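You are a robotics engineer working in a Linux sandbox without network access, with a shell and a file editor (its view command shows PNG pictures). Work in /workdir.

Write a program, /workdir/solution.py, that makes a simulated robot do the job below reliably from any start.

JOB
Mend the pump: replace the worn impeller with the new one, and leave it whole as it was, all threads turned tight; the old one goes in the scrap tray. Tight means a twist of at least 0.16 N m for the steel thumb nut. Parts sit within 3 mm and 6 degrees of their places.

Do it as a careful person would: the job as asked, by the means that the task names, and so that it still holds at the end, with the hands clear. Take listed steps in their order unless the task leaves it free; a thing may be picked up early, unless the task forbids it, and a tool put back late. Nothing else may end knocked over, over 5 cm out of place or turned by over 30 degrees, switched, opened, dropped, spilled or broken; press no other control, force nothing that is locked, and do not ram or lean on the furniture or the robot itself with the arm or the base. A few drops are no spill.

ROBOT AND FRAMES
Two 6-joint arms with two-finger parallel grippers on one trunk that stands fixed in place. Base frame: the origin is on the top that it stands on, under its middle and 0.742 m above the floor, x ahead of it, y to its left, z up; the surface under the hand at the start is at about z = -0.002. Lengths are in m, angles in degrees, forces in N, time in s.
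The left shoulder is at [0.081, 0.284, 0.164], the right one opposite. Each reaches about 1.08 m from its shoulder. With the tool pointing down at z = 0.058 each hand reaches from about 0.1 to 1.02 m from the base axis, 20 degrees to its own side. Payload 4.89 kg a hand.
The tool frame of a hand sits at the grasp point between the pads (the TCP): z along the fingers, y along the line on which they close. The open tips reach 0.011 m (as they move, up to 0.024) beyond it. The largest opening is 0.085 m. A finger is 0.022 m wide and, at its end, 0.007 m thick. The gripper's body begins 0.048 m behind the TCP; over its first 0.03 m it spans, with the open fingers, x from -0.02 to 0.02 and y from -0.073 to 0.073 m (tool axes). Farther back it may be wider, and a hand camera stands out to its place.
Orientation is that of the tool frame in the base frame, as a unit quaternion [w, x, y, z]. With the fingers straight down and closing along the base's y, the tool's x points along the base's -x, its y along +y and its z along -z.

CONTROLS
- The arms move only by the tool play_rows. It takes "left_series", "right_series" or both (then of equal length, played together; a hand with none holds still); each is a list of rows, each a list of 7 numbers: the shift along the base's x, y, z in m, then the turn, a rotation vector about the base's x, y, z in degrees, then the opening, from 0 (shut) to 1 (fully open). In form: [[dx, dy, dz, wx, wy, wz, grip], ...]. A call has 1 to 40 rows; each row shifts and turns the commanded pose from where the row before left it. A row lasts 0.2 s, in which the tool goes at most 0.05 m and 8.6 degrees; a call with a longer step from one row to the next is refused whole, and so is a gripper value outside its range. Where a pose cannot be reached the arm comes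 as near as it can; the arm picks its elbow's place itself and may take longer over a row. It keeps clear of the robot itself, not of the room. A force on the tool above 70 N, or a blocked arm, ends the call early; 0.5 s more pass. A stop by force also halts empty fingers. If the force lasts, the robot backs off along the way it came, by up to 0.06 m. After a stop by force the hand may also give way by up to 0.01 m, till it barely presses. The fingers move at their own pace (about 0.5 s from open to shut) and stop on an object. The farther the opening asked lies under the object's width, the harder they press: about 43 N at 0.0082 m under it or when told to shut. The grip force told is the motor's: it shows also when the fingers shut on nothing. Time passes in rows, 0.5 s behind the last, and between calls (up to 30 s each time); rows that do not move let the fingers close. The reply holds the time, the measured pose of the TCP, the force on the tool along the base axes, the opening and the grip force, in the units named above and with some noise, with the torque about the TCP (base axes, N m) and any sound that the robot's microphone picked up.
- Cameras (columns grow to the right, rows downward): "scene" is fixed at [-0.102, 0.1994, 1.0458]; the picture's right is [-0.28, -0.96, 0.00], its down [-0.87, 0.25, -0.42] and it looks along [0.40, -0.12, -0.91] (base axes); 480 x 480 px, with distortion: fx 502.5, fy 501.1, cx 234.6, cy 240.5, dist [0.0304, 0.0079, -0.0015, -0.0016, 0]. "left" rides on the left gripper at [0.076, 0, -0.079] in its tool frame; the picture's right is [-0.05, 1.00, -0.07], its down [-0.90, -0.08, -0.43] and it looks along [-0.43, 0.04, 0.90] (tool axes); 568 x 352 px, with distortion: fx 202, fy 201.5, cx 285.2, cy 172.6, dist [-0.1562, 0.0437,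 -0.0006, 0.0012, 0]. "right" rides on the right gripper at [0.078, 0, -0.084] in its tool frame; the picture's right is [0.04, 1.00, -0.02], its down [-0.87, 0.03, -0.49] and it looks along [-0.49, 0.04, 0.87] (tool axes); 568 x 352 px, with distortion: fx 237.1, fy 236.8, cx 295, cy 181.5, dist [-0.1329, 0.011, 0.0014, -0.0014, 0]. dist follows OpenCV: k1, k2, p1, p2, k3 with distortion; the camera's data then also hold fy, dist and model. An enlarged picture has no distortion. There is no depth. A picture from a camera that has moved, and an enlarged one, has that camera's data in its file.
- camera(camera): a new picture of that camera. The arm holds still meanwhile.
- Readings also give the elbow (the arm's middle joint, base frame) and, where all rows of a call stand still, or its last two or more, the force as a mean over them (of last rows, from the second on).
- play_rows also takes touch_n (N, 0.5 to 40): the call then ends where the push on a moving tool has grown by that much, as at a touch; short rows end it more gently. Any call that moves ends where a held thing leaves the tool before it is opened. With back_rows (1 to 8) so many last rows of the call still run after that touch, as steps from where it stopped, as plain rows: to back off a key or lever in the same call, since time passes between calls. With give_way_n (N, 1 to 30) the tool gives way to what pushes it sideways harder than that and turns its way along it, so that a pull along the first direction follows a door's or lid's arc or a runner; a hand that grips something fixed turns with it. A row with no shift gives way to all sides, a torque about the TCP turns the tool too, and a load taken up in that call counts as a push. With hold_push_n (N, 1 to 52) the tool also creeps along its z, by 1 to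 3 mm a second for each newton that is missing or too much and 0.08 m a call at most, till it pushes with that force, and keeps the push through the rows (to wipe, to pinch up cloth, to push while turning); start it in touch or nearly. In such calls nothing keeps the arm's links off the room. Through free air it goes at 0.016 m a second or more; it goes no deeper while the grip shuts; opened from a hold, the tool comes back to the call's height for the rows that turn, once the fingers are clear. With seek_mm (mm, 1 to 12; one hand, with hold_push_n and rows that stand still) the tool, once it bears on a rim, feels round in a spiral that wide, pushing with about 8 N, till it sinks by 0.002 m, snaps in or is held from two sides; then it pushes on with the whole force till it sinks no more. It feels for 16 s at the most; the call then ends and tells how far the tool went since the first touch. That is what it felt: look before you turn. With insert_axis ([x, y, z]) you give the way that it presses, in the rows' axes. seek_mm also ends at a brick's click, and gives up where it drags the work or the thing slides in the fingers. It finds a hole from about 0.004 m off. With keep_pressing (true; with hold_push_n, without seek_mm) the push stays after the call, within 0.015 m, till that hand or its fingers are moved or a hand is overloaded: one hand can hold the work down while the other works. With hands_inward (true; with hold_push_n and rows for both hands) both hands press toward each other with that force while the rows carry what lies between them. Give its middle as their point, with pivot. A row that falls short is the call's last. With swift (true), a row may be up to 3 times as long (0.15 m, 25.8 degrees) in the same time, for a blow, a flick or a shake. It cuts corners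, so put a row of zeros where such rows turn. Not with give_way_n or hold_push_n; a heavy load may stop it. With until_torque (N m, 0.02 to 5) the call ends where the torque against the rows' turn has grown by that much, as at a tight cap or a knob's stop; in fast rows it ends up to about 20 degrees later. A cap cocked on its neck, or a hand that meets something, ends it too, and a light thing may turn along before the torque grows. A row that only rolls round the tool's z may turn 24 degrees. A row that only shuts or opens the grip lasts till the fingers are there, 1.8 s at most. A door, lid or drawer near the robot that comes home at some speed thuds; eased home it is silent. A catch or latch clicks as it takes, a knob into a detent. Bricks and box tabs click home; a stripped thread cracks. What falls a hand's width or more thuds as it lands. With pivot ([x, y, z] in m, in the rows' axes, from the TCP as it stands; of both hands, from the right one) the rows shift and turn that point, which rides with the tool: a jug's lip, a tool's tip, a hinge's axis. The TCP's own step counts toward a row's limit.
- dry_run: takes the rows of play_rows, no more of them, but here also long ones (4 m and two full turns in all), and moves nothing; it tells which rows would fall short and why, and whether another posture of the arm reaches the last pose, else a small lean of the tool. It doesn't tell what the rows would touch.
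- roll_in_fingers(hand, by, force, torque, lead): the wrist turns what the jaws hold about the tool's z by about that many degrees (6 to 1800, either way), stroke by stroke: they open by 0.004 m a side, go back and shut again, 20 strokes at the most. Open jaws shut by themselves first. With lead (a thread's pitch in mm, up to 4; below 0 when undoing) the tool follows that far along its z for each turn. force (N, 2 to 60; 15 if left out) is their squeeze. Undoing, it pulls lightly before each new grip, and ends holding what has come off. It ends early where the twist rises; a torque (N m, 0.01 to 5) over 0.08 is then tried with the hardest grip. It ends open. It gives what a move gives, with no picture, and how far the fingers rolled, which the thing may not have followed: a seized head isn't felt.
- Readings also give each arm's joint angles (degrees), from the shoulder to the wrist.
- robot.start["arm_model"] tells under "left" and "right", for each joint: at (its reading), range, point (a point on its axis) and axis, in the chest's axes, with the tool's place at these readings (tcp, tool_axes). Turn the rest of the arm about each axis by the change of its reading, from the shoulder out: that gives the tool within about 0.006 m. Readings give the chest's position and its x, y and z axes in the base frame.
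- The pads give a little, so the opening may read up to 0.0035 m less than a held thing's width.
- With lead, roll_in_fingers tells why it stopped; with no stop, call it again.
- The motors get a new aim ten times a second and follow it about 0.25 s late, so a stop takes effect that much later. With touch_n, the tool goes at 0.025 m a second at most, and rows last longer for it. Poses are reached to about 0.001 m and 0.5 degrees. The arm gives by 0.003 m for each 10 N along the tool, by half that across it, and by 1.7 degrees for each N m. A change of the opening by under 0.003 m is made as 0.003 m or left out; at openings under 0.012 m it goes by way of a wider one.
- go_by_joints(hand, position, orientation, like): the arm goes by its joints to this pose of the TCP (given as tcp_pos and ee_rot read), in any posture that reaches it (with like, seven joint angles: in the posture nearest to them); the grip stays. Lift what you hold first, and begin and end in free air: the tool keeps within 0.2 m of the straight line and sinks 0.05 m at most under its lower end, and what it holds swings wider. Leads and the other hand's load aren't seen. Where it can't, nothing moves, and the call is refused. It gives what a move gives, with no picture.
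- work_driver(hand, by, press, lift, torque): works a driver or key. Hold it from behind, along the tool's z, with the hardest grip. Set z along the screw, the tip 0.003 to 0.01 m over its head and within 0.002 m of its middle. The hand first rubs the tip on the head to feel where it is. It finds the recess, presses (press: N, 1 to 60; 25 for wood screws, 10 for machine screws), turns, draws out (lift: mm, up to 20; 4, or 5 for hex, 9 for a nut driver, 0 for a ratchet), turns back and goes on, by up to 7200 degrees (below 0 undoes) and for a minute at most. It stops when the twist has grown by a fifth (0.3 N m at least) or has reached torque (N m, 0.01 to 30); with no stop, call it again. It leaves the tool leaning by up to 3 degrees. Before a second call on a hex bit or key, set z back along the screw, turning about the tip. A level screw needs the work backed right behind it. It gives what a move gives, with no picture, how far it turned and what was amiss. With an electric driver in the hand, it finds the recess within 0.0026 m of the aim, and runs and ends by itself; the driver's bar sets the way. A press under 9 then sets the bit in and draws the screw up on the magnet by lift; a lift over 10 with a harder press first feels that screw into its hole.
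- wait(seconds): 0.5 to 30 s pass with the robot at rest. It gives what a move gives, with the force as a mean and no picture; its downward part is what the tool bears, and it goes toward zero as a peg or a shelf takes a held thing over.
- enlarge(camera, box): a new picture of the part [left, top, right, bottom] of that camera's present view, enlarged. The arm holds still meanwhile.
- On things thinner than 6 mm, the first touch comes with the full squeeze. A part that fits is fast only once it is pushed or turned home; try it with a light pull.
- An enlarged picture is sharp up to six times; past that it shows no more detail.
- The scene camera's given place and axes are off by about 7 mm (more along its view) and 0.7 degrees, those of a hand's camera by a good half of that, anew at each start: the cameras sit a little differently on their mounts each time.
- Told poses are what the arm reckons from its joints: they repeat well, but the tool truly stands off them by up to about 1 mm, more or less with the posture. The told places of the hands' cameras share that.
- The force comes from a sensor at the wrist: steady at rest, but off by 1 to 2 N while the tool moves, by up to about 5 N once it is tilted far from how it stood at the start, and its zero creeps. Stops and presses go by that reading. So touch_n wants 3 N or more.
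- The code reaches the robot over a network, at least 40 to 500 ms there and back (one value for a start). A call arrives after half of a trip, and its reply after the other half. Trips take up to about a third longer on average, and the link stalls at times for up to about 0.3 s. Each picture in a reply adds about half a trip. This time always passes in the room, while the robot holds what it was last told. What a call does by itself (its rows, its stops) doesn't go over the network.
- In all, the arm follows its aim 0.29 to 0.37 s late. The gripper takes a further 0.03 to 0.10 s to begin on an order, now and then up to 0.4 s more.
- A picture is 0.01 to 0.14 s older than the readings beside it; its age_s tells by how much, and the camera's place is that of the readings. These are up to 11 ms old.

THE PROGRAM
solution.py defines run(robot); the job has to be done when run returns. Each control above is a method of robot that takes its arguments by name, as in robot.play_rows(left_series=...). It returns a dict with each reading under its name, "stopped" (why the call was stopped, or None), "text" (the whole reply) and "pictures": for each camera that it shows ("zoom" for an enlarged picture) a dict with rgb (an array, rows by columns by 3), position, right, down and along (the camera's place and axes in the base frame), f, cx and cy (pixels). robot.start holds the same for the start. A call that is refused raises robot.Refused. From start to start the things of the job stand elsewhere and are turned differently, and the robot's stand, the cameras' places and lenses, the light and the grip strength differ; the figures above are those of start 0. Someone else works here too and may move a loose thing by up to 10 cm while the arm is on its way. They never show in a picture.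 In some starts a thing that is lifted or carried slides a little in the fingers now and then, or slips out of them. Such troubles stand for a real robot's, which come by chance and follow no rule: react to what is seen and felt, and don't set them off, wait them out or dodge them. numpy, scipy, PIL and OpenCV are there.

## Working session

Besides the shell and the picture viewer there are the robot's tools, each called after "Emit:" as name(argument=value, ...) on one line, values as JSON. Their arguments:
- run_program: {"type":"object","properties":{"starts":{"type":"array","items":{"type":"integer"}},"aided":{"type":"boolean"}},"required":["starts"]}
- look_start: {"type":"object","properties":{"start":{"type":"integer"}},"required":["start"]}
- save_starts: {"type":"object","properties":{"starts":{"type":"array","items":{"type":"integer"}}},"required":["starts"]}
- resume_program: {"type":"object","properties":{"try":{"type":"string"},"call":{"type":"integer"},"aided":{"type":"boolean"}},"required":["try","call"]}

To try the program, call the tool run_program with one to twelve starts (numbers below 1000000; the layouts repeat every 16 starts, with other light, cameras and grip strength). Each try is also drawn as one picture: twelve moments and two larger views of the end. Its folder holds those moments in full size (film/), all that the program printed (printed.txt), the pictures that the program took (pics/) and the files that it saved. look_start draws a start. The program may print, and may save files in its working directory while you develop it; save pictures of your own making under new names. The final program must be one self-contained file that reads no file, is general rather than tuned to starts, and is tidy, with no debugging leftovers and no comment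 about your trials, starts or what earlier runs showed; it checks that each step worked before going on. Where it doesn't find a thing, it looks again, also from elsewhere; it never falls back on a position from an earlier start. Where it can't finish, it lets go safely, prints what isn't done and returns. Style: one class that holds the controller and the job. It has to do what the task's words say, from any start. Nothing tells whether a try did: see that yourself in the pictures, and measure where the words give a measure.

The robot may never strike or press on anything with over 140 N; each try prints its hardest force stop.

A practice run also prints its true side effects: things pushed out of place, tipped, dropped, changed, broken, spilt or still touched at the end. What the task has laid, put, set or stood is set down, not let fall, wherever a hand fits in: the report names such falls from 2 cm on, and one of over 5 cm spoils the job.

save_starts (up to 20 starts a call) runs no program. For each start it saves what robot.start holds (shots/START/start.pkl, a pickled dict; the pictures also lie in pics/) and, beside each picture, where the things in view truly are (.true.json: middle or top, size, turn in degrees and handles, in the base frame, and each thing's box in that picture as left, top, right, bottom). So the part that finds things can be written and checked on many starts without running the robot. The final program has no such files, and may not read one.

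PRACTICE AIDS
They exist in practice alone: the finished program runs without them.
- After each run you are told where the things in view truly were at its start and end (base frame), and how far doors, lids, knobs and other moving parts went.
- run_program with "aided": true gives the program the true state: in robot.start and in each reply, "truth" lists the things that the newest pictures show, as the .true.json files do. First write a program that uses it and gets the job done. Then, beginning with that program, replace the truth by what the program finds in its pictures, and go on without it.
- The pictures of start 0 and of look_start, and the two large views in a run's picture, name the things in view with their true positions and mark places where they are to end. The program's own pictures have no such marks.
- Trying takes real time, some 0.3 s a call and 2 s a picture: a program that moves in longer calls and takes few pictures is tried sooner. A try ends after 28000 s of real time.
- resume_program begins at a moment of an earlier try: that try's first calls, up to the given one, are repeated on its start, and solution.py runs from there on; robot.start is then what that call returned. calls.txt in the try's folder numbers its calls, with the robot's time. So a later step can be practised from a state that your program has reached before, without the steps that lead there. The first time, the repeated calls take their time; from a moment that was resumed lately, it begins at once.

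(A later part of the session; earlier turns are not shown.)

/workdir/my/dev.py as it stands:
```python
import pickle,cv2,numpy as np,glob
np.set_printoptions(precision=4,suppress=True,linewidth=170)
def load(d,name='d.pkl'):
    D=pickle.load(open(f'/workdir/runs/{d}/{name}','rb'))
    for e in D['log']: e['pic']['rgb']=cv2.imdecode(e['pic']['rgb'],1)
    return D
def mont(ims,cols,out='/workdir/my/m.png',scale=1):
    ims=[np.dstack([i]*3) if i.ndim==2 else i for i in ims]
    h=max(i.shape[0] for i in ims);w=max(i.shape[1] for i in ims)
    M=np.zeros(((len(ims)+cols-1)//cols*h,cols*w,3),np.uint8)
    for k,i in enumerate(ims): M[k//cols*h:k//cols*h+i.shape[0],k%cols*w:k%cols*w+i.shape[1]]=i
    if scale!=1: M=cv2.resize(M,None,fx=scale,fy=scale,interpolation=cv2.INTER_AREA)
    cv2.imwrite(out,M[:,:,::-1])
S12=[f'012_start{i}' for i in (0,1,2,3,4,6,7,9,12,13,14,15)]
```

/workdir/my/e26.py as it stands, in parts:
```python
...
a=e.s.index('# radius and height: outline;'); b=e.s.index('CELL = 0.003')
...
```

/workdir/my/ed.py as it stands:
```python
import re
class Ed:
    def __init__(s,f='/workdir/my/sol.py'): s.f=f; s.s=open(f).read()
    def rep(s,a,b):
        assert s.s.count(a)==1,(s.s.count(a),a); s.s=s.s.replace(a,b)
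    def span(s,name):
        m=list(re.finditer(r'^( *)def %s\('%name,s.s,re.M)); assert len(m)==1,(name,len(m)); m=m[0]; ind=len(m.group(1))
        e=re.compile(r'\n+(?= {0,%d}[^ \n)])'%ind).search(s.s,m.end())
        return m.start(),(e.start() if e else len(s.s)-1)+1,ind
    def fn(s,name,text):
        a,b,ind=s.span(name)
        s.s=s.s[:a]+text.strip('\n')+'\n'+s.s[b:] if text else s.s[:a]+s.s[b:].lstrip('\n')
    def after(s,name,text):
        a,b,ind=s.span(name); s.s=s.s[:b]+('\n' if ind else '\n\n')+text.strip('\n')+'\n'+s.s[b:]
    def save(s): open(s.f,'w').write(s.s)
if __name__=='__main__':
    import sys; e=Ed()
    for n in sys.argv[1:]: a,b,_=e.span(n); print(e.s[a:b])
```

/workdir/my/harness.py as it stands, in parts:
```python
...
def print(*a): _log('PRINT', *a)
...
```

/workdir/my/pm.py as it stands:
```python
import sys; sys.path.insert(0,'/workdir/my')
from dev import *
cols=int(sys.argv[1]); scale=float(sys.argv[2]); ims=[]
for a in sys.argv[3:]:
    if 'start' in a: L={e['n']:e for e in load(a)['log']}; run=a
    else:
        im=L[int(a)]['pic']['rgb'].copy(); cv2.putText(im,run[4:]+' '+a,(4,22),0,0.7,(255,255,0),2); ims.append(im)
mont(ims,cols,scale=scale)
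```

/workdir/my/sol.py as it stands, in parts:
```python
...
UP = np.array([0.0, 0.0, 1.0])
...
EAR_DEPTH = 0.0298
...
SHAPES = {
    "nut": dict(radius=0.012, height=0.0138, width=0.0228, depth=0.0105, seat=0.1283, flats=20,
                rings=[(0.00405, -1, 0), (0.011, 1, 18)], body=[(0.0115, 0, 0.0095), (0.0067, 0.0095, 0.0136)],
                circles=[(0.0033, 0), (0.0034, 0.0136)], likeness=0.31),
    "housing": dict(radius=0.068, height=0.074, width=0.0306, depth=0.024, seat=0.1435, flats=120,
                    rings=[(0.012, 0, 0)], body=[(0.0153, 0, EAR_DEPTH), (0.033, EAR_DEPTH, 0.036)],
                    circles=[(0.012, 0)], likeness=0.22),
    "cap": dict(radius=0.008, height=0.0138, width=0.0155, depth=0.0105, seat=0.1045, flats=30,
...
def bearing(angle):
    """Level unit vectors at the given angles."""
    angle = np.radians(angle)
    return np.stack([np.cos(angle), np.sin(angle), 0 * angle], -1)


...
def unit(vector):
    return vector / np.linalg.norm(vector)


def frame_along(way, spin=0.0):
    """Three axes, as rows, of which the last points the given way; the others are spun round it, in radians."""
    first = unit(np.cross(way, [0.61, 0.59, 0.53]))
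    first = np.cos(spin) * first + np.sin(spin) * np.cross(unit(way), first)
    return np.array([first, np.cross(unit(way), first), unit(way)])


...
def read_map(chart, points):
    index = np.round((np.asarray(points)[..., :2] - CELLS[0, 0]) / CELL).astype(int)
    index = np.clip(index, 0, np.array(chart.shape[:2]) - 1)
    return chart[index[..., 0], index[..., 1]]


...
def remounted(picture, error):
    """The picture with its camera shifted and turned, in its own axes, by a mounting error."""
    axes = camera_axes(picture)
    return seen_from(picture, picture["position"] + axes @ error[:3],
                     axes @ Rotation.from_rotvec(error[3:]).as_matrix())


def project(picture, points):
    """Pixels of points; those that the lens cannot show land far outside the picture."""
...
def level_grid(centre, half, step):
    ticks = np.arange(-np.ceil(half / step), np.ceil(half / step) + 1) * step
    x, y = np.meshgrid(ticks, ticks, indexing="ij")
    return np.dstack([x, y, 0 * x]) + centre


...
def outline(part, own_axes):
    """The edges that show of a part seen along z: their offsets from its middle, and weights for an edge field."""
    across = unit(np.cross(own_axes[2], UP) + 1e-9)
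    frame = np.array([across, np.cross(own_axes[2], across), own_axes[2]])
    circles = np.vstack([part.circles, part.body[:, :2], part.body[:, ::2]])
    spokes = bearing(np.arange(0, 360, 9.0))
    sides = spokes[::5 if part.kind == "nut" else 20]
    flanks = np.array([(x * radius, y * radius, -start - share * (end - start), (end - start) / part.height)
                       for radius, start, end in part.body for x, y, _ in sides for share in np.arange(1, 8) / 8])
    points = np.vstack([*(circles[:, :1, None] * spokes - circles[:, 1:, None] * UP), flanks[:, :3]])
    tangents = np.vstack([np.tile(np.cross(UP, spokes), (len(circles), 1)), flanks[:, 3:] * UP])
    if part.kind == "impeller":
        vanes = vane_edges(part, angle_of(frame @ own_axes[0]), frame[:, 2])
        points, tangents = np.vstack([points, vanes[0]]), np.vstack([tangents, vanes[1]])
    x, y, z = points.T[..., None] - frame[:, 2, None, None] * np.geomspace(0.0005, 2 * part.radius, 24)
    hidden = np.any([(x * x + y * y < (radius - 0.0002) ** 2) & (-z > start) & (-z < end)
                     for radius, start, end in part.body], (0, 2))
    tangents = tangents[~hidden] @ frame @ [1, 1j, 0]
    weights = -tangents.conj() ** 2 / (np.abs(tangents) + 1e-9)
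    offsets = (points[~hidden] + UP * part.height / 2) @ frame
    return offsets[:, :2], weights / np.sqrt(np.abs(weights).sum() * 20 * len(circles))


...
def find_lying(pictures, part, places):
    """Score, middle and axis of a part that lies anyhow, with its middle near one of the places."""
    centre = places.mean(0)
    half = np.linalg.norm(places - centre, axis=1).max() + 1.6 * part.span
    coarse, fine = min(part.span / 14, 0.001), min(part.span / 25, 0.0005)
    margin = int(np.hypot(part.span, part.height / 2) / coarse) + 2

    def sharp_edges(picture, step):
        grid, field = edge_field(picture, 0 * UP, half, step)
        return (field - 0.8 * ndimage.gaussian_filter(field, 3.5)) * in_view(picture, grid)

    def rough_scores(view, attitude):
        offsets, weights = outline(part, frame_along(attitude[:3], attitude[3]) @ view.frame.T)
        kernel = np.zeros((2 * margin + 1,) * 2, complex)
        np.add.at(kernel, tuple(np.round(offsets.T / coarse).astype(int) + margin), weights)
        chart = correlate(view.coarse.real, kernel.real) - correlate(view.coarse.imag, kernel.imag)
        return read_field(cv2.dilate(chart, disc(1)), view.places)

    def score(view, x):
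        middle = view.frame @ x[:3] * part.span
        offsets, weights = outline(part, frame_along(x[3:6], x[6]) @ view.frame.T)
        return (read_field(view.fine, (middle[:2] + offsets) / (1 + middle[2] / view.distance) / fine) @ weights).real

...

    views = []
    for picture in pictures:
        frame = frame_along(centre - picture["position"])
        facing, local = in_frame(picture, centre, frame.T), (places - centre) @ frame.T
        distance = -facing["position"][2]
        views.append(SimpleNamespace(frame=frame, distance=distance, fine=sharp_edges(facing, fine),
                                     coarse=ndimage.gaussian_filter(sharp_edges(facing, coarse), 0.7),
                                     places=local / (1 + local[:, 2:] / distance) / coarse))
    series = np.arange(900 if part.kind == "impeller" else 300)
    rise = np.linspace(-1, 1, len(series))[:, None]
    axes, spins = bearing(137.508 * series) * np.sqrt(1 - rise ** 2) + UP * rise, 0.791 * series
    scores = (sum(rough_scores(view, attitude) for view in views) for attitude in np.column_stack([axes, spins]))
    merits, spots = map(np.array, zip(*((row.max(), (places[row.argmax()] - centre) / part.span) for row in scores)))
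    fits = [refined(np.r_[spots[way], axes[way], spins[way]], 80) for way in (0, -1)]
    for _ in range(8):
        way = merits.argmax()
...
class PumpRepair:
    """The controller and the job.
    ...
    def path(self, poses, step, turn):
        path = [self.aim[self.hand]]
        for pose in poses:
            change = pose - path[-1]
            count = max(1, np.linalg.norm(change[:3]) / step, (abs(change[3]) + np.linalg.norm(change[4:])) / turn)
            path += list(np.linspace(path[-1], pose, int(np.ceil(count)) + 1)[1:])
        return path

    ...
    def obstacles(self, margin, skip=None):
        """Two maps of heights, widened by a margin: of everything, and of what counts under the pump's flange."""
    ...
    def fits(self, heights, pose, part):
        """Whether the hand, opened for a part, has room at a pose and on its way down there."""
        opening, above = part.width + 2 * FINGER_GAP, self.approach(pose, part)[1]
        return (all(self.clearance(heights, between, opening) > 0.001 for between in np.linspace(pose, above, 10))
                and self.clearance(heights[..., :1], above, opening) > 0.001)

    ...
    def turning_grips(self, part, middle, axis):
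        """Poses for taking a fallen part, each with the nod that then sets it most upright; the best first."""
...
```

View /workdir/runs/039_start6/film.png

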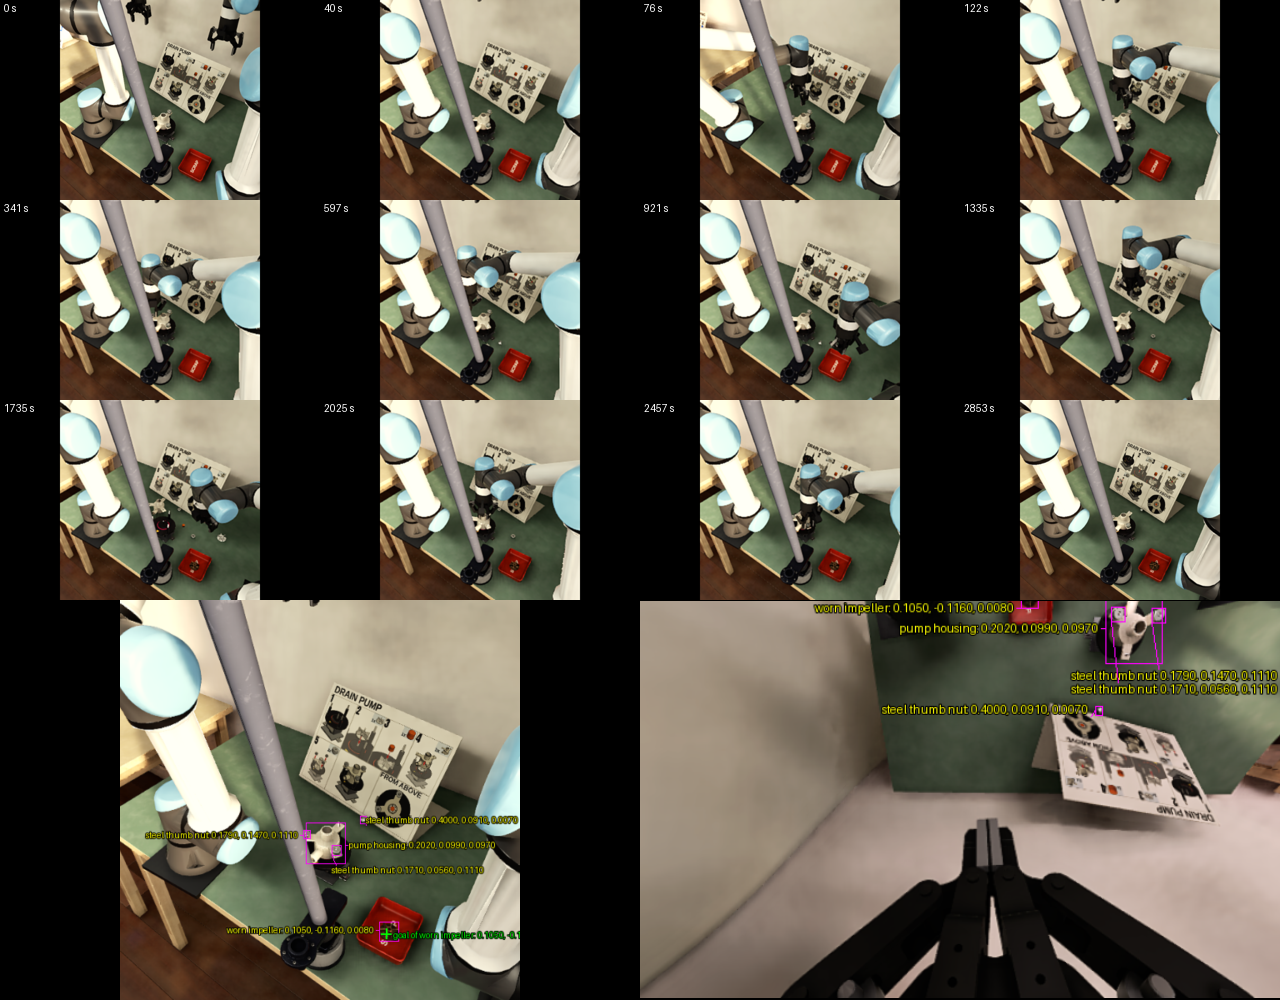

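```bash
cd /workdir; cat > /tmp/a.py <<'E'
import sys,os; sys.path.insert(0,'/workdir/my')
from dev import *
from sol import *
D=pickle.load(open('/workdir/runs/039_start6/d.pkl','rb'))
print(sorted(D['saved']))
job=PumpRepair.__new__(PumpRepair); vars(job).update(pickle.loads(D['saved'][1155]))
nut=[p for p in job.parts if 'third' in p.name][0]; nut.place='lost'; nut.top=np.array([0.401,0.084,0.005])
mid=np.array([0.399,0.090,0.006]); ax=np.array([0.293,-0.954,-0.043])
H=job.obstacles(0,nut)
g=level_grid(mid,0.03,0.006)
print((read_map(H,g)[...,0]*1000).round().astype(int))
gr=job.turning_grips(nut,mid,ax); print(len(gr))
for p,e in gr[:20]: print(p,e,job.fits(H,p,nut))
E
python3 /tmp/a.py; python3 my/pm.py 2 1 039_start6 1179 1182
```

```text
[0, 116, 129, 153, 531, 637, 653, 669, 760, 951, 1010, 1052, 1104, 1155]
[[-5 -5 -5 -5 -5 -5 -5 -5 -5 -5 -5]
 [-5 -5 -5 -5 -5 -5 -5 -5 -5 -5 -5]
 [-5 -5 -5 -5 -5 -5 -5 -5 -5 -5 -5]
 [-5 -5 -5 -5 -5 -5 -5 -5 -5 -5 -5]
 [-5 -5 -5 -5 -5 -5 -5 -5 -5 -5 -5]
 [-5 -5 -5 -5 -5 -5 -5 -5 -5 -5 -5]
 [-5 -5 -5 -5 -5 -5 -5 -5 -5 -5 -5]
 [36 31 -5 -5 -5 -5 -5 -5 -5 -5 -5]
 [46 41 41 36 36 31 -5 -5 -5 -5 -5]
 [56 51 51 46 46 41 36 36 31 -5 -5]
 [66 61 61 56 56 51 46 46 41 41 36]]
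0
```

View /workdir/my/m.png

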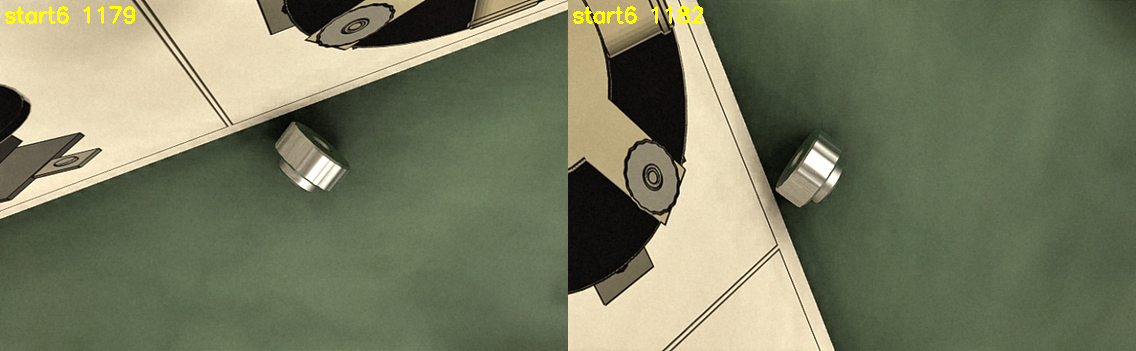

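```bash
cd /workdir; ./hl 039_start4 168 275 230 | grep -v "^[0-9]* [<>] \(parking\|sight\)" | head -60
```

```text
168 . roll 0 {'by': -1800, 'force': 30, 'torque': 0.8, 'lead': -0.8} [0.139 -0.129 0.155 377.945] F [-0.7, -1.2, -0.1] Tz -0.01 o 0.025 g 43.0 ['fingers rolled: -150.0', 'strokes: 2', 'stopped: it has come off its thread and is st
169 TRUE nut (0.147, 0.062, 0.003) -122.0 0
169 TRUE nut (0.139, -0.129, 0.14) 132.0 0
170 < unscrew <second nut hand [0.139 -0.129 0.143] y-3.8>
171 > set_down [0.287 -0.169 0.025 300. 0. 0. ], bench
172 PRINT SLIP second nut [0.169 -0.137 0.188]
173 PRINT second nut slipped out of fingers
173 > remove <second nut lost [0.169 -0.136 0.187] y-3.8>
173 > on_seat <second nut lost [0.169 -0.136 0.187] y-3.8>
177 TRUE nut (0.14, -0.129, 0.135) 122.0 0
180 TRUE nut (0.233, -0.084, 0.13) -92.0 0
187 < on_seat True <second nut pump [0.139 -0.129 0.142] y-3.8>
188 > unscrew <second nut pump [0.139 -0.129 0.142] y-3.8>
192 . play 6 {'touch_n': 5} [0.139 -0.130 0.156 227.901] F [-0.5, -0.8, 0.4] Tz 0.0 o 0.034 g 0.0 
196 . roll 0 {'by': -1800, 'force': 30, 'torque': 0.8, 'lead': -0.8} [0.139 -0.129 0.155 353.576] F [-1.1, -1.0, 0.9] Tz 0.0 o 0.037 g 0.1 ['fingers rolled: -290.0', 'strokes: 4', 'stopped: it turns too hard, or the strokes slip, 
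199 . roll 0 {'by': -1800, 'force': 30, 'torque': 0.8, 'lead': -0.8} [0.139 -0.129 0.155 353.691] F [-0.7, -0.9, 1.0] Tz -0.02 o 0.037 g 0.0 ['fingers rolled: -290.0', 'strokes: 4', 'stopped: it turns too hard, or the strokes slip
202 . roll 0 {'by': -1800, 'force': 30, 'torque': 0.8, 'lead': -0.8} [0.140 -0.129 0.155 353.811] F [-0.8, -1.0, 0.8] Tz -0.02 o 0.037 g 0.2 ['fingers rolled: -290.0', 'strokes: 4', 'stopped: it turns too hard, or the strokes slip
207 . roll 0 {'by': -1800, 'force': 30, 'torque': 0.8, 'lead': -0.8} [0.140 -0.129 0.156 353.811] F [-0.8, -0.2, 0.7] Tz 0.0 o 0.037 g 0.1 ['fingers rolled: -290.0', 'strokes: 4', 'stopped: it turns too hard, or the strokes slip, 
211 . roll 0 {'by': -1800, 'force': 30, 'torque': 0.8, 'lead': -0.8} [0.140 -0.129 0.156 353.811] F [-0.5, -0.9, 0.9] Tz 0.0 o 0.037 g 0.0 ['fingers rolled: -289.0', 'strokes: 4', 'stopped: it turns too hard, or the strokes slip, 
215 . roll 0 {'by': -1800, 'force': 30, 'torque': 0.8, 'lead': -0.8} [0.140 -0.129 0.156 353.926] F [-0.4, -1.1, 0.8] Tz -0.01 o 0.037 g 0.0 ['fingers rolled: -290.0', 'strokes: 4', 'stopped: it turns too hard, or the strokes slip
218 . roll 0 {'by': -1800, 'force': 30, 'torque': 0.8, 'lead': -0.8} [0.139 -0.129 0.157 353.926] F [-0.7, -0.5, 1.5] Tz -0.02 o 0.037 g 0.0 ['fingers rolled: -289.0', 'strokes: 4', 'stopped: it turns too hard, or the strokes slip
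220 !! unscrew LookupError('the second nut does not come off')
220 PRINT second nut does not come off
220 > remove <second nut pump [0.139 -0.129 0.142] y-3.8>
221 > unscrew <second nut pump [0.139 -0.129 0.142] y-3.8>
224 . play 6 {'touch_n': 5} [0.139 -0.129 0.156 228.053 ] F [-0.6, -0.6, 1.4] Tz 0.0 o 0.034 g 0.1 
227 . roll 0 {'by': -1800, 'force': 30, 'torque': 0.8, 'lead': -0.8} [0.140 -0.129 0.156 353.811] F [-0.3, -1.5, 0.6] Tz 0.0 o 0.037 g 0.1 ['fingers rolled: -290.0', 'strokes: 4', 'stopped: it turns too hard, or the strokes slip, 
230 . roll 0 {'by': -1800, 'force': 30, 'torque': 0.8, 'lead': -0.8} [0.139 -0.129 0.156 353.811] F [-0.3, -1.3, 1.1] Tz -0.03 o 0.037 g 0.0 ['fingers rolled: -289.0', 'strokes: 4', 'stopped: it turns too hard, or the strokes slip
233 . roll 0 {'by': -1800, 'force': 30, 'torque': 0.8, 'lead': -0.8} [0.140 -0.129 0.156 353.811] F [-0.5, -1.2, 0.8] Tz 0.0 o 0.037 g 0.2 ['fingers rolled: -289.0', 'strokes: 4', 'stopped: it turns too hard, or the strokes slip, 
236 . roll 0 {'by': -1800, 'force': 30, 'torque': 0.8, 'lead': -0.8} [0.14 -0.129 0.156 353.576] F [-0.3, -0.2, 1.2] Tz 0.0 o 0.037 g 0.1 ['fingers rolled: -289.0', 'strokes: 4', 'stopped: it turns too hard, or the strokes slip, a
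239 . roll 0 {'by': -1800, 'force': 30, 'torque': 0.8, 'lead': -0.8} [0.139 -0.129 0.157 353.811] F [0.0, -1.0, 0.9] Tz -0.03 o 0.037 g 0.0 ['fingers rolled: -289.0', 'strokes: 4', 'stopped: it turns too hard, or the strokes slip,
242 . roll 0 {'by': -1800, 'force': 30, 'torque': 0.8, 'lead': -0.8} [0.140 -0.129 0.157 354.040] F [0.2, -0.4, 1.1] Tz -0.01 o 0.037 g 0.0 ['fingers rolled: -290.0', 'strokes: 4', 'stopped: it turns too hard, or the strokes slip,
246 . roll 0 {'by': -1800, 'force': 30, 'torque': 0.8, 'lead': -0.8} [0.14 -0.129 0.157 353.576] F [-0.1, -0.2, 0.8] Tz -0.01 o 0.037 g 0.1 ['fingers rolled: -289.0', 'strokes: 4', 'stopped: it turns too hard, or the strokes slip,
248 !! unscrew LookupError('the second nut does not come off')
248 PRINT second nut does not come off
248 > change_hand 
250 > remove <second nut pump [0.139 -0.129 0.142] y-3.8>
251 > unscrew <second nut pump [0.139 -0.129 0.142] y-3.8>
256 . play 6 {'touch_n': 5} [0.139 -0.129 0.156 -24.821] F [-1.0, -0.4, 0.5] Tz 0.01 o 0.035 g 0.0 
259 . roll 0 {'by': -1800, 'force': 30, 'torque': 0.8, 'lead': -0.8} [0.140 -0.128 0.160 266.111] F [-1.1, -0.2, 0.0] Tz -0.01 o 0.025 g 42.4 ['fingers rolled: -470.0', 'strokes: 5', 'stopped: it has come off its thread and is sti
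260 TRUE nut (0.139, -0.129, 0.14) -107.0 0
261 < unscrew <second nut hand [0.140 -0.128 0.148] y-3.8>
262 > set_down [0.286 -0.164 0.025 180. 0. 0. ], bench
264 . play 7 {'touch_n': 5} [0.286 -0.164 0.036 180.229] F [-1.0, -0.5, 0.6] Tz 0.01 o 0.025 g 42.5 
265 . play 26 {'touch_n': 4} [0.286 -0.164 0.023 180.229] F [-0.7, -0.3, 0.9] Tz 0.01 o 0.025 g 42.6 ['stopped in row 17: touch']
267 < remove <second nut bench [0.285 -0.164 0.009] y-89.7>
267 > change_hand 
269 > remove <third nut pump [0.232 -0.083 0.134] y-3.8>
270 > unscrew <third nut pump [0.232 -0.083 0.134] y-3.8>
274 . play 6 {'touch_n': 5} [0.232 -0.083 0.148 228.157] F [-0.5, -0.2, 1.2] Tz 0.0 o 0.034 g 0.1 
```

```bash
cd /workdir; for r in 2 3 9 15; do echo == $r; grep -E "^ *[0-9]+ +[0-9.]+ +> (remove|scrap|fit_[a-z]*|find) " runs/039_start$r/log.txt | awk '{printf "%s %s %s; ", $1,$4,$5}'; echo; done
```

```text
== 2
116 find <new; 129 remove <first; 147 remove <first; 147 find <first; 165 remove <second; 184 remove <third; 204 remove <housing; 217 remove <housing; 217 find <housing; 809 remove <shaft; 824 scrap <worn; 841 fit_impeller <new; 841 find <new; 921 fit_cap <shaft; 921 find <shaft; 981 fit_housing <housing; 981 find <housing; 1011 fit_housing <housing; 1011 find <housing; 1061 fit_nut <first; 1062 find <first; 1120 fit_nut <second; 1121 find <second; 1141 fit_nut <second; 1142 find <second; 1203 fit_nut <third; 1204 find <third; 
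== 3
116 find <new; 129 remove <first; 154 remove <second; 159 remove <second; 182 remove <third; 204 remove <housing; 222 remove <shaft; 238 scrap <worn; 255 fit_impeller <new; 255 find <new; 372 fit_impeller <new; 372 find <new; 450 fit_cap <shaft; 450 find <shaft; 467 fit_cap <shaft; 467 find <shaft; 546 fit_cap <shaft; 546 find <shaft; 710 fit_housing <housing; 710 find <housing; 756 fit_nut <first; 757 find <first; 811 fit_nut <second; 815 fit_nut <second; 816 find <second; 836 fit_nut <second; 837 find <second; 900 fit_nut <third; 901 find <third; 918 fit_nut <third; 919 find <third; 
== 9
116 find <new; 129 remove <first; 145 remove <first; 145 find <first; 242 remove <first; 242 find <first; 687 remove <second; 709 remove <third; 732 remove <housing; 749 remove <shaft; 765 scrap <worn; 782 fit_impeller <new; 782 find <new; 803 fit_impeller <new; 803 find <new; 931 fit_cap <shaft; 931 find <shaft; 988 fit_housing <housing; 988 find <housing; 1034 fit_nut <first; 1035 find <first; 1053 fit_nut <first; 1054 find <first; 1115 fit_nut <second; 1116 find <second; 1164 fit_nut <third; 1165 find <third; 1185 fit_nut <third; 1186 find <third; 1281 fit_nut <third; 1282 find <third; 
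== 15
116 find <new; 159 remove <first; 181 remove <second; 205 remove <third; 225 remove <housing; 241 remove <shaft; 256 remove <shaft; 256 find <shaft; 428 scrap <worn; 445 fit_impeller <new; 445 find <new; 531 fit_impeller <new; 531 find <new; 738 fit_impeller <new; 738 find <new; 818 fit_cap <shaft; 818 find <shaft; 884 fit_housing <housing; 884 find <housing; 933 fit_nut <first; 934 find <first; 990 fit_nut <second; 991 find <second; 1038 fit_nut <third; 1039 find <third; 1061 fit_nut <third; 1062 find <third; 
```

```bash
cd /workdir; grep -h "too hard" runs/039_start4/log.txt | head -1 | cut -c150-600; grep -c "too hard" runs/03[3-9]*/log.txt | grep -v ":0"; cat tr; ./tr 039_start2 210 812 "housing" | cut -c1-170 | head -70
```

```text
0.0375 g 0.1 ['fingers rolled: -290.0', 'strokes: 4', 'stopped: it turns too hard, or the strokes slip, at about 0.64 N m']
runs/039_start4/log.txt:14
#!/bin/sh
# tr run from to kind : terse trace of a search
./lg $1 $2 $3 300 | grep "TRUE $4\|> examine\|< examine\|< stand_up\|PRINT" | sed -e 's/ rel .*//' -e 's/<[a-z][^>]*>,\?//' -e 's/^ *\([0-9]*\) [0-9.]* /\1 /' -e 's/\([0-9]\.[0-9][0-9][0-9]\)[0-9]/\1/g' -e 's/> examine */ex /' -e 's/], 0.0[0-9]*, 0.0[0-9]*/]/' | awk '/ ex /{printf "%s ", $0; next} {print}' | sed -e 's/[0-9]* < examine/=>/'
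217 PRINT housing slipped out of fingers
217 ex [0.224 0.107 -0.000] => (0.183, [0.250 0.127 0.025], [-0.95 0.12 0.29]) 
267 ex [0.237 0.162 -0.000] => (0.194, [0.232 0.159 0.035], [-0.96 0.23 0.15]) 
289 ex [0.429 -0.186 -0.000] => 
289 ex [0.249 0.117 -0.000] => (0.145, [0.251 0.133 0.042], [-0.24 -0.83 0.51]) 
311 ex [0.438 0.192 -0.000] => 
311 ex [0.204 0.129 -0.000] => (0.185, [0.219 0.134 0.052], [-0.18 -0.98 -0.01]) 
333 ex [0.205 0.084 0.067] => (0.129, [0.224 0.107 0.111], [0.94 -0.16 -0.3 ]) 
344 ex [0.240 0.060 0.067] => (0.122, [0.241 0.087 0.141], [-0.5 -0.87 -0.02]) 
355 ex [0.202 0.042 0.067] => (0.110, [0.211 0.019 0.108], [-0.47 -0.88 -0.02]) 
366 ex [0.167 0.066 0.067] => (0.140, [0.173 0.054 0.116], [0.85 -0.53 -0. ]) 
377 ex [0.237 0.018 0.067] => (0.095, [0.223 0.024 0.132], [-0.88 0.31 0.35]) 
388 ex [0.163 0.023 0.067] => (0.099, [0.178 0.034 0.126 ], [0.35 0.26 0.9 ]) 
399 ex [0.198 -0.000 0.067] => (0.104, [0.204 0.017 0.126], [-0.39 -0.92 -0.01]) 
410 ex [0.202 0.11 -0.000] => (0.183, [0.176 0.100 0.050], [0.38 -0.93 0. ]) 
435 ex [0.250 0.090 -0.000] => 
450 ex [0.154 0.090 -0.000] => (0.163, [0.175 0.099 0.052], [0.42 -0.91 -0.01]) 
471 ex [0.27 0.042 -0.000] => (0.162, [0.250 0.024 0.039 ], [-0.91 0.29 0.31]) 
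493 ex [0.134 0.042 -0.000] => 
504 ex [0.250 -0.006 -0.000] => 
515 ex [0.154 -0.006 -0.000] => (0.205, [0.150 0.020 0.036], [0.85 0.43 0.32]) 
537 ex [0.202 -0.025 -0.000] => (0.150, [0.203 -0.013 0.038], [-0.02 0.95 0.31]) 
559 ex [0.116 -0.140 0.003] => (0.039, [0.122 -0.117 0.060], [0.47 0.81 0.34]) 
570 ex [0.107 -0.192 0.003] => (0.018, [0.133 -0.192 0.035], [0.98 -0.08 0.18]) 
581 ex [0.159 -0.201 0.003] => (0.023, [0.178 -0.204 0.033], [0.98 -0.12 -0.15]) 
592 ex [0.168 -0.149 0.003] => (0.031, [0.183 -0.172 0.039 ], [0.98 -0.11 -0.19]) 
628 ex [0.234 0.159 -0.000] => (0.332, [0.233 0.159 0.044], [-0.93 0.22 0.28]) 
796 < stand_up 
796 ex [0.300 -0.314 -0.000] => (1.000, [0.300 -0.312 0.034], [0. 0. 1.]) 
```

```bash
cd /workdir; ./lg 039_start2 210 812 200 | grep "TRUE pump" | cut -c1-80; python3 - <<'E'
import sys; sys.path.insert(0,'/workdir/my')
from dev import *
L=load('039_start2')['log']
print([(e['n']) for e in L if 267<=e['n']<=290 and 'face_of' not in e['tag']],[(e['n']) for e in L if 628<=e['n']<=660 and 'face_of' not in e['tag']])
ims=[e['pic']['rgb'] for e in L if (267<=e['n']<=290 or 628<=e['n']<=660) and 'examine' in e['tag'] and 'face_of' not in e['tag']]
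mont(ims[-6:],3,scale=0.7)
E
```

```text
 221 654.5 TRUE pump housing (0.233, 0.16, 0.039) 48.0 74 rel [10.2 56.4 -156.6]
 800 1405.9 TRUE pump housing (0.3, -0.311, 0.035) 4.0 0 rel [1.4 6.9 -160.6]
[267, 282, 285, 289] [628, 643, 646, 650]
```

View /workdir/my/m.png

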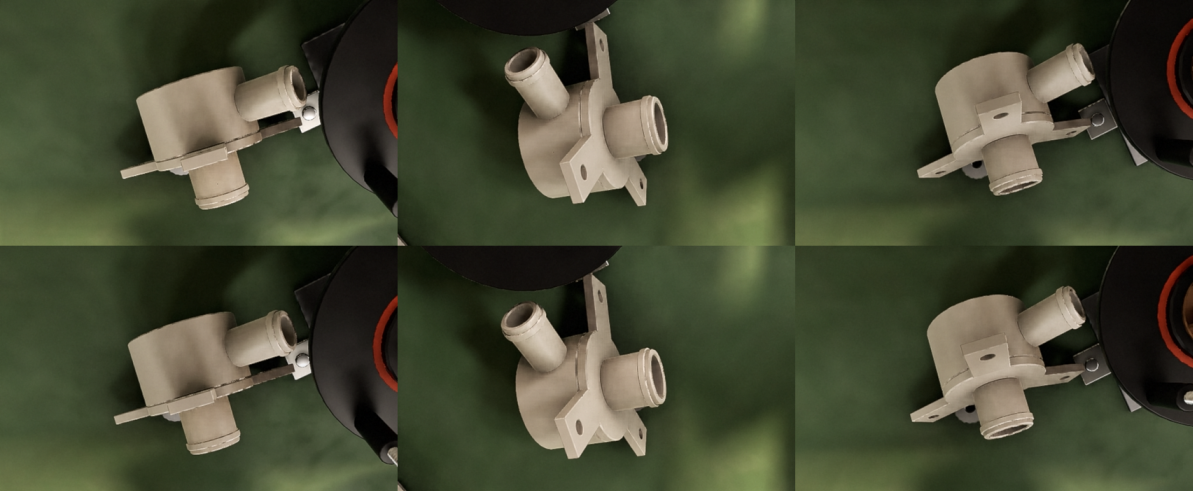

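```bash
cd /workdir; cat > /tmp/a.py <<'E'
import sys,os,time; sys.path.insert(0,'/workdir/my')
from dev import *
from sol import *
D=load('039_start2'); L=D['log']
job=PumpRepair.__new__(PumpRepair); vars(job).update(pickle.loads(D['saved'][204]))
part=[p for p in job.parts if p.kind=='housing'][0]
def case(ns,spot,reach,rise):
    pics=[remounted(e['pic'],e['err']) for e in L if ns[0]<e['n']<=ns[1] and 'examine' in e['tag'] and 'face_of' not in e['tag']]
    low, high = sorted([part.span, part.height / 2]); step = min(part.span / 7, 0.0024)
    places = np.vstack([level_grid(np.array(spot) + UP * z, reach, step).reshape(-1, 3) for z in np.arange(0.8 * low, np.hypot(low, high) + rise, step)])
    f=find_lying(pics,part,places); return '%.3f %s %s'%(f.score,f.middle,f.axis.round(2))
print(job.scale)
for body,circ in (([(0.0153,0,EAR_DEPTH),(0.033,EAR_DEPTH,0.036)],[(0.012,0)]),
   ([(0.0145,0,EAR_DEPTH),(0.032,EAR_DEPTH,0.072)],[(0.012,0)]),
   ([(0.0145,0,EAR_DEPTH),(0.030,EAR_DEPTH,0.072)],[(0.012,0)]),
   ([(0.0145,0,EAR_DEPTH),(0.031,EAR_DEPTH,0.074)],[(0.012,0)]),
   ([(0.015,0,EAR_DEPTH),(0.033,EAR_DEPTH,0.074)],[(0.012,0)]),):
    part.body=np.array(body)*job.scale; part.circles=np.array(circ)*job.scale; part.span=part.body[:,0].max()
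    print(body[0][0],body[1]); 
    for c in (((217,255),[0.224,0.107,0],0.025,0.008),((267,289),[0.237,0.162,0],0.016,0.008),((628,650),[0.234,0.159,0],0.016,0.008),((515,537),[0.154,-0.006,0],0.026,0.012)): print('   ',case(*c))
E
time python3 /tmp/a.py
```

```text
0.9434685906197928
0.0153 (0.033, 0.0298, 0.036)
    0.183 [0.2507 0.1281 0.026 ] [-0.94  0.11  0.31]
    0.211 [0.233  0.1599 0.0392] [-0.94  0.29  0.17]
    0.331 [0.2336 0.1597 0.0439] [-0.93  0.22  0.28]
    0.208 [0.1504 0.0208 0.0364] [0.85 0.42 0.32]
0.0145 (0.032, 0.0298, 0.072)
    0.154 [0.2029 0.1319 0.0436] [ 0.96 -0.26  0.09]
    0.190 [0.231  0.1599 0.0358] [-0.94  0.35  0.  ]
    0.190 [0.2395 0.1532 0.054 ] [ 0.91 -0.4   0.06]
    0.191 [0.1513 0.0207 0.0364] [0.82 0.43 0.37]
0.0145 (0.03, 0.0298, 0.072)
    0.151 [0.2525 0.1349 0.0495] [-0.29 -0.89  0.35]
    0.163 [0.23   0.1592 0.0334] [-0.92  0.38  0.  ]
    0.232 [0.2333 0.1572 0.0444] [-0.94  0.18  0.29]
    0.189 [0.1508 0.0208 0.0375] [0.84 0.42 0.36]
0.0145 (0.031, 0.0298, 0.074)
    0.154 [0.2021 0.127  0.0347] [ 0.98 -0.06  0.16]
    0.217 [0.2324 0.1583 0.0386] [-0.96  0.24  0.16]
    0.195 [0.2418 0.1555 0.0309] [0.31 0.95 0.1 ]
    0.203 [0.1495 0.0212 0.0382] [0.85 0.41 0.33]
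0.015 (0.033, 0.0298, 0.074)
    0.155 [0.2389 0.0927 0.0465] [-0.6  -0.8   0.04]
    0.248 [0.2328 0.1597 0.0391] [-0.96  0.24  0.15]
    0.238 [0.2345 0.159  0.0422] [-0.96  0.26  0.11]
    0.203 [0.1504 0.0205 0.0365] [0.84 0.43 0.32]
real	1m45.444s
user	1m45.201s
sys	0m0.395s
```

```bash
cd /workdir; cat > /tmp/b.py <<'E'
exec(open('/tmp/a.py').read().split("print(job.scale)")[0])
pics=[remounted(e['pic'],e['err']) for e in L if 628<e['n']<=650 and 'examine' in e['tag'] and 'face_of' not in e['tag']]
mid=np.array([0.2336,0.1597,0.0439]); ax=unit(np.array([-0.93,0.22,0.28])); F=frame_along(ax)
top=mid+ax*part.height/2; ims=[]
for p in pics:
    im=cv2.resize(p['rgb'],None,fx=2,fy=2,interpolation=cv2.INTER_CUBIC)
    for r,d in ((0.012,0),(0.0145,0),(0.0145,0.0298),(0.033,0.0298),(0.033,0.036),(0.033,0.072)):
        pts=top-ax*d*job.scale+r*job.scale*bearing(np.arange(0,360,10.))@F
        for u,v in project(p,pts): cv2.circle(im,(int(2*u+.5),int(2*v+.5)),1,(255,0,255),-1)
    ims.append(im[100:650,280:850])
mont(ims,3,scale=0.8)
E
python3 /tmp/b.py
```

```text
(no output)
```

View /workdir/my/m.png

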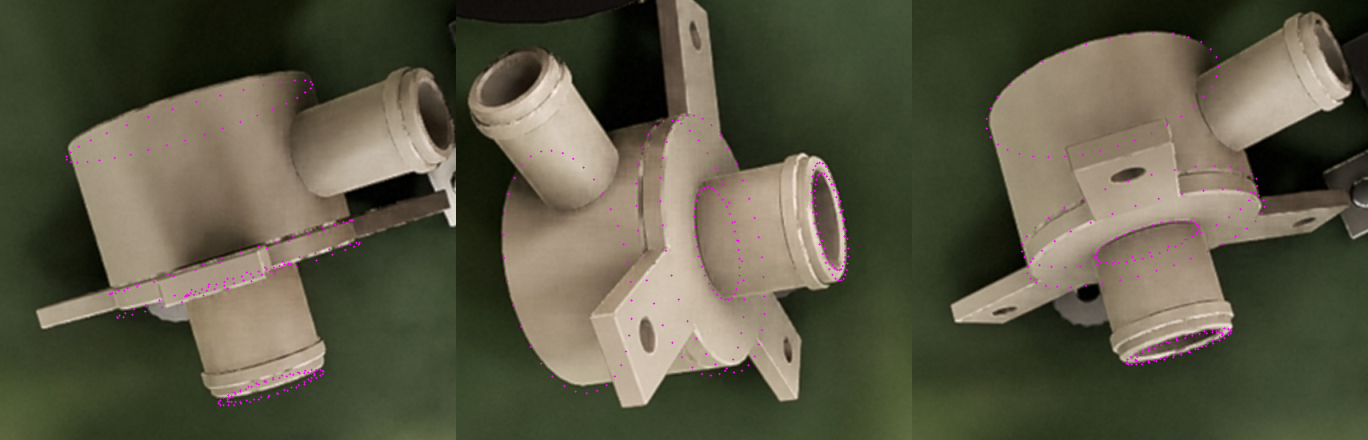

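```bash
cd /workdir/my; cat evalcases.py; cat mkcases.py; ls -la *.pkl; cp sol.py sol_v10.py; cat > /tmp/x.py <<'E'
from ed import *
e=Ed()
e.rep('''rings=[(0.012, 0, 0)], body=[(0.0153, 0, EAR_DEPTH), (0.033, EAR_DEPTH, 0.036)],
                    circles=[(0.012, 0)], likeness=0.22),''','''rings=[(0.012, 0, 0)], body=[(0.0145, 0, EAR_DEPTH), (0.033, EAR_DEPTH, 0.072)],
                    circles=[(0.012, 0), (0.0153, 0.006), (0.033, 0.035)], likeness=0.22),''')
e.rep('''    offsets = (points[~hidden] + UP * part.height / 2) @ frame
    return offsets[:, :2], weights /''','''    offsets = (points[~hidden] + UP * part.height / 2) @ frame
    return offsets, weights /''')
e.rep('''    def rough_scores(view, attitude):''','''    def flattened(points, distance):
        return points[:, :2] / (1 + points[:, 2:] / distance)

    def rough_scores(view, attitude):''')
e.rep('''tuple(np.round(offsets.T / coarse).astype(int) + margin)''','''tuple(np.round(flattened(offsets, view.distance).T / coarse).astype(int) + margin)''')
e.rep('''margin = int(np.hypot(part.span, part.height / 2) / coarse) + 2''','''margin = int(1.1 * np.hypot(part.span, part.height / 2) / coarse) + 2''')
e.rep('''(middle[:2] + offsets) / (1 + middle[2] / view.distance) / fine)''','''flattened(middle + offsets, view.distance) / fine)''')
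e.rep('''places=local / (1 + local[:, 2:] / distance) / coarse))''','''places=flattened(local, distance) / coarse))''')
e.save()
E
PYTHONPATH=. python3 /tmp/x.py; cd ..; cat > /tmp/c.py <<'E'
exec(open('/tmp/a.py').read().split("print(job.scale)")[0])
part.body=np.array(SHAPES['housing']['body'])*job.scale; part.circles=np.array(SHAPES['housing']['circles'])*job.scale
for c in (((217,255),[0.224,0.107,0],0.025,0.008),((267,289),[0.237,0.162,0],0.016,0.008),((628,650),[0.234,0.159,0],0.016,0.008),((515,537),[0.154,-0.006,0],0.026,0.012)): print('   ',case(*c))
E
python3 /tmp/c.py
```

```text
import sys; sys.path.insert(0,'/workdir/my')
import pickle,cv2,time,importlib,numpy as np
from multiprocessing import Pool
sol=importlib.import_module(sys.argv[1]); cv2.setNumThreads(1)
C=[c for c in pickle.load(open('/workdir/my/cases.pkl','rb')) if c['kind']==sys.argv[2]]
neg=[c for c in C if not c['truth']]; C=[c for c in C if c['truth']]+neg[::max(1,len(neg)//24)]
def one(c):
    job=sol.PumpRepair.__new__(sol.PumpRepair); job.scale=c['scale']; job.pump_yaw=0; job.parts=[]; job.axis=np.zeros(3); job.bench=0
    part=job.add_part('x',c['kind']); low,high=sorted([part.span,part.height/2]); step=min(part.span/7,0.0024)
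    places=np.vstack([sol.level_grid(c['spot']+sol.UP*z,c['reach'],step).reshape(-1,3) for z in np.arange(0.8*low,np.hypot(low,high)+c['rise'],step)])
    pics=[sol.remounted(dict(e['pic'],rgb=cv2.imdecode(e['pic']['rgb'],1)),e['err']) for e in c['E']]
    t=time.process_time(); r=sol.find_lying(pics,part,places); return r,time.process_time()-t
with Pool(2) as p: R=p.map(one,C)
P=sorted([(c['truth'][0]['tilt'],r.score,np.degrees(np.arccos(r.axis[2])),min(np.linalg.norm(r.middle-o['centre']) for o in c['truth'])*1e3) for c,(r,t) in zip(C,R) if c['truth']])
print(' | '.join('t%d s%.2f %.0f %.1fmm'%p for p in P)); print('neg',np.sort([r.score for c,(r,t) in zip(C,R) if not c['truth']])[-8:].round(2),'cpu',np.mean([t for r,t in R]))
import sys,re,os; sys.path.insert(0,'/workdir/my')
import pickle,glob,numpy as np
from sol import *
C=[]
for f in sorted(glob.glob('/workdir/runs/0[2-9]*/log.txt')):
    run=f.split('/')[3]
    if int(run[:3])<24: continue
    L=open(f).read().split('\n')
    if not any('find_lying' in l for l in L): continue
    D=pickle.load(open(f'/workdir/runs/{run}/d.pkl','rb'))['log']; seen=[]
    for l in L:
        m=re.search(r'> examine <([a-z ]*?)(nut|cap|impeller|housing) [^>]*>, \[([^\]]*)\], ([\d.]+), ([\d.]+)',l)
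        if m: cur=m; n0=int(l.split()[0])
        if '< find_lying' in l and 'cur' in dir() and cur:
            n=int(l.split()[0]); E=[e for e in D if n0<e['n']<=n and 'sight' not in e['tag']][-3:]
            spot=np.array(cur.group(3).split(),float); kind=cur.group(2); reach=float(cur.group(4))
            if not E or E[0].get('truth') is None: continue
            T={tuple(o['centre']):o for e in E for o in e['truth'] if kind in o['name'] and 'centre' in o and np.abs(np.array(o['centre'])-spot)[:2].max()<reach and -0.002<o['centre'][2]-spot[2]<0.04}
            key=str((kind,tuple(T) or tuple((spot*50).round())))
            if key in seen: continue
            seen.append(key)
            C.append(dict(run=run,n=n,kind=kind,spot=spot,reach=reach,rise=float(cur.group(5)),E=[dict(pic=e['pic'],err=e['err']) for e in E],scale=E[0]['scale'],truth=list(T.values())))
    cur=None
pickle.dump(C,open('cases.pkl','wb'))
from collections import Counter
print(Counter((c['kind'],'none' if not c['truth'] else int(round(c['truth'][0]['tilt']/45)*45)) for c in C))
-rw-r--r-- 1 agent agent     15057 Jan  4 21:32 bench.pkl
-rw-r--r-- 1 agent agent 266504329 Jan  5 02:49 cases.pkl
-rw-r--r-- 1 agent agent 217713591 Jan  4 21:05 cases_024.pkl
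-rw-r--r-- 1 agent agent     91073 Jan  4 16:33 obs.pkl
-rw-r--r-- 1 agent agent 225181494 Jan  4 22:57 surveys.pkl
    0.137 [0.2012 0.1164 0.041 ] [0.26 0.95 0.2 ]
    0.318 [0.2339 0.1596 0.0408] [-0.92  0.23  0.3 ]
    0.294 [0.2339 0.1596 0.0412] [-0.92  0.24  0.31]
    0.104 [0.1493 0.022  0.0496] [0.93 0.3  0.21]
```

```bash
cd /workdir/my; sed -i 's/(0.033, 0.035)\], likeness=0.22/(0.033, 0.035)], likeness=0.19/' sol.py; python3 mkcases.py; for k in impeller; do for s in sol_v10 sol; do echo $k $s; python3 evalcases.py $s $k; done; done
```

```text
Counter({('nut', 'none'): 159, ('impeller', 'none'): 94, ('housing', 'none'): 86, ('nut', 0): 54, ('cap', 'none'): 39, ('impeller', 0): 14, ('nut', 90): 13, ('cap', 0): 12, ('cap', 90): 7, ('nut', 180): 5, ('cap', 180): 4, ('impeller', 180): 4, ('housing', 0): 3, ('impeller', 90): 2, ('housing', 90): 1})
impeller sol_v10
t0 s0.52 8 1.9mm | t0 s0.60 2 0.5mm | t0 s0.62 0 0.9mm | t0 s0.66 1 0.6mm | t0 s0.69 1 0.4mm | t0 s0.69 4 1.0mm | t0 s0.70 6 0.5mm | t0 s0.73 1 1.1mm | t0 s0.74 1 0.9mm | t0 s0.75 1 0.4mm | t0 s0.76 0 0.7mm | t0 s0.77 0 0.6mm | t0 s0.77 0 1.0mm | t0 s0.77 1 0.6mm | t91 s0.49 90 0.6mm | t103 s0.38 103 1.3mm | t180 s0.48 175 1.7mm | t180 s0.48 176 1.1mm | t180 s0.52 176 2.6mm | t180 s0.53 176 1.0mm
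neg [0.22 0.23 0.23 0.24 0.24 0.25 0.51 0.63] cpu 12.188455075461537
impeller sol
Still running in the background as job /tmp/bash_jobs.1000/0a55decba318 (pid 11196).
```

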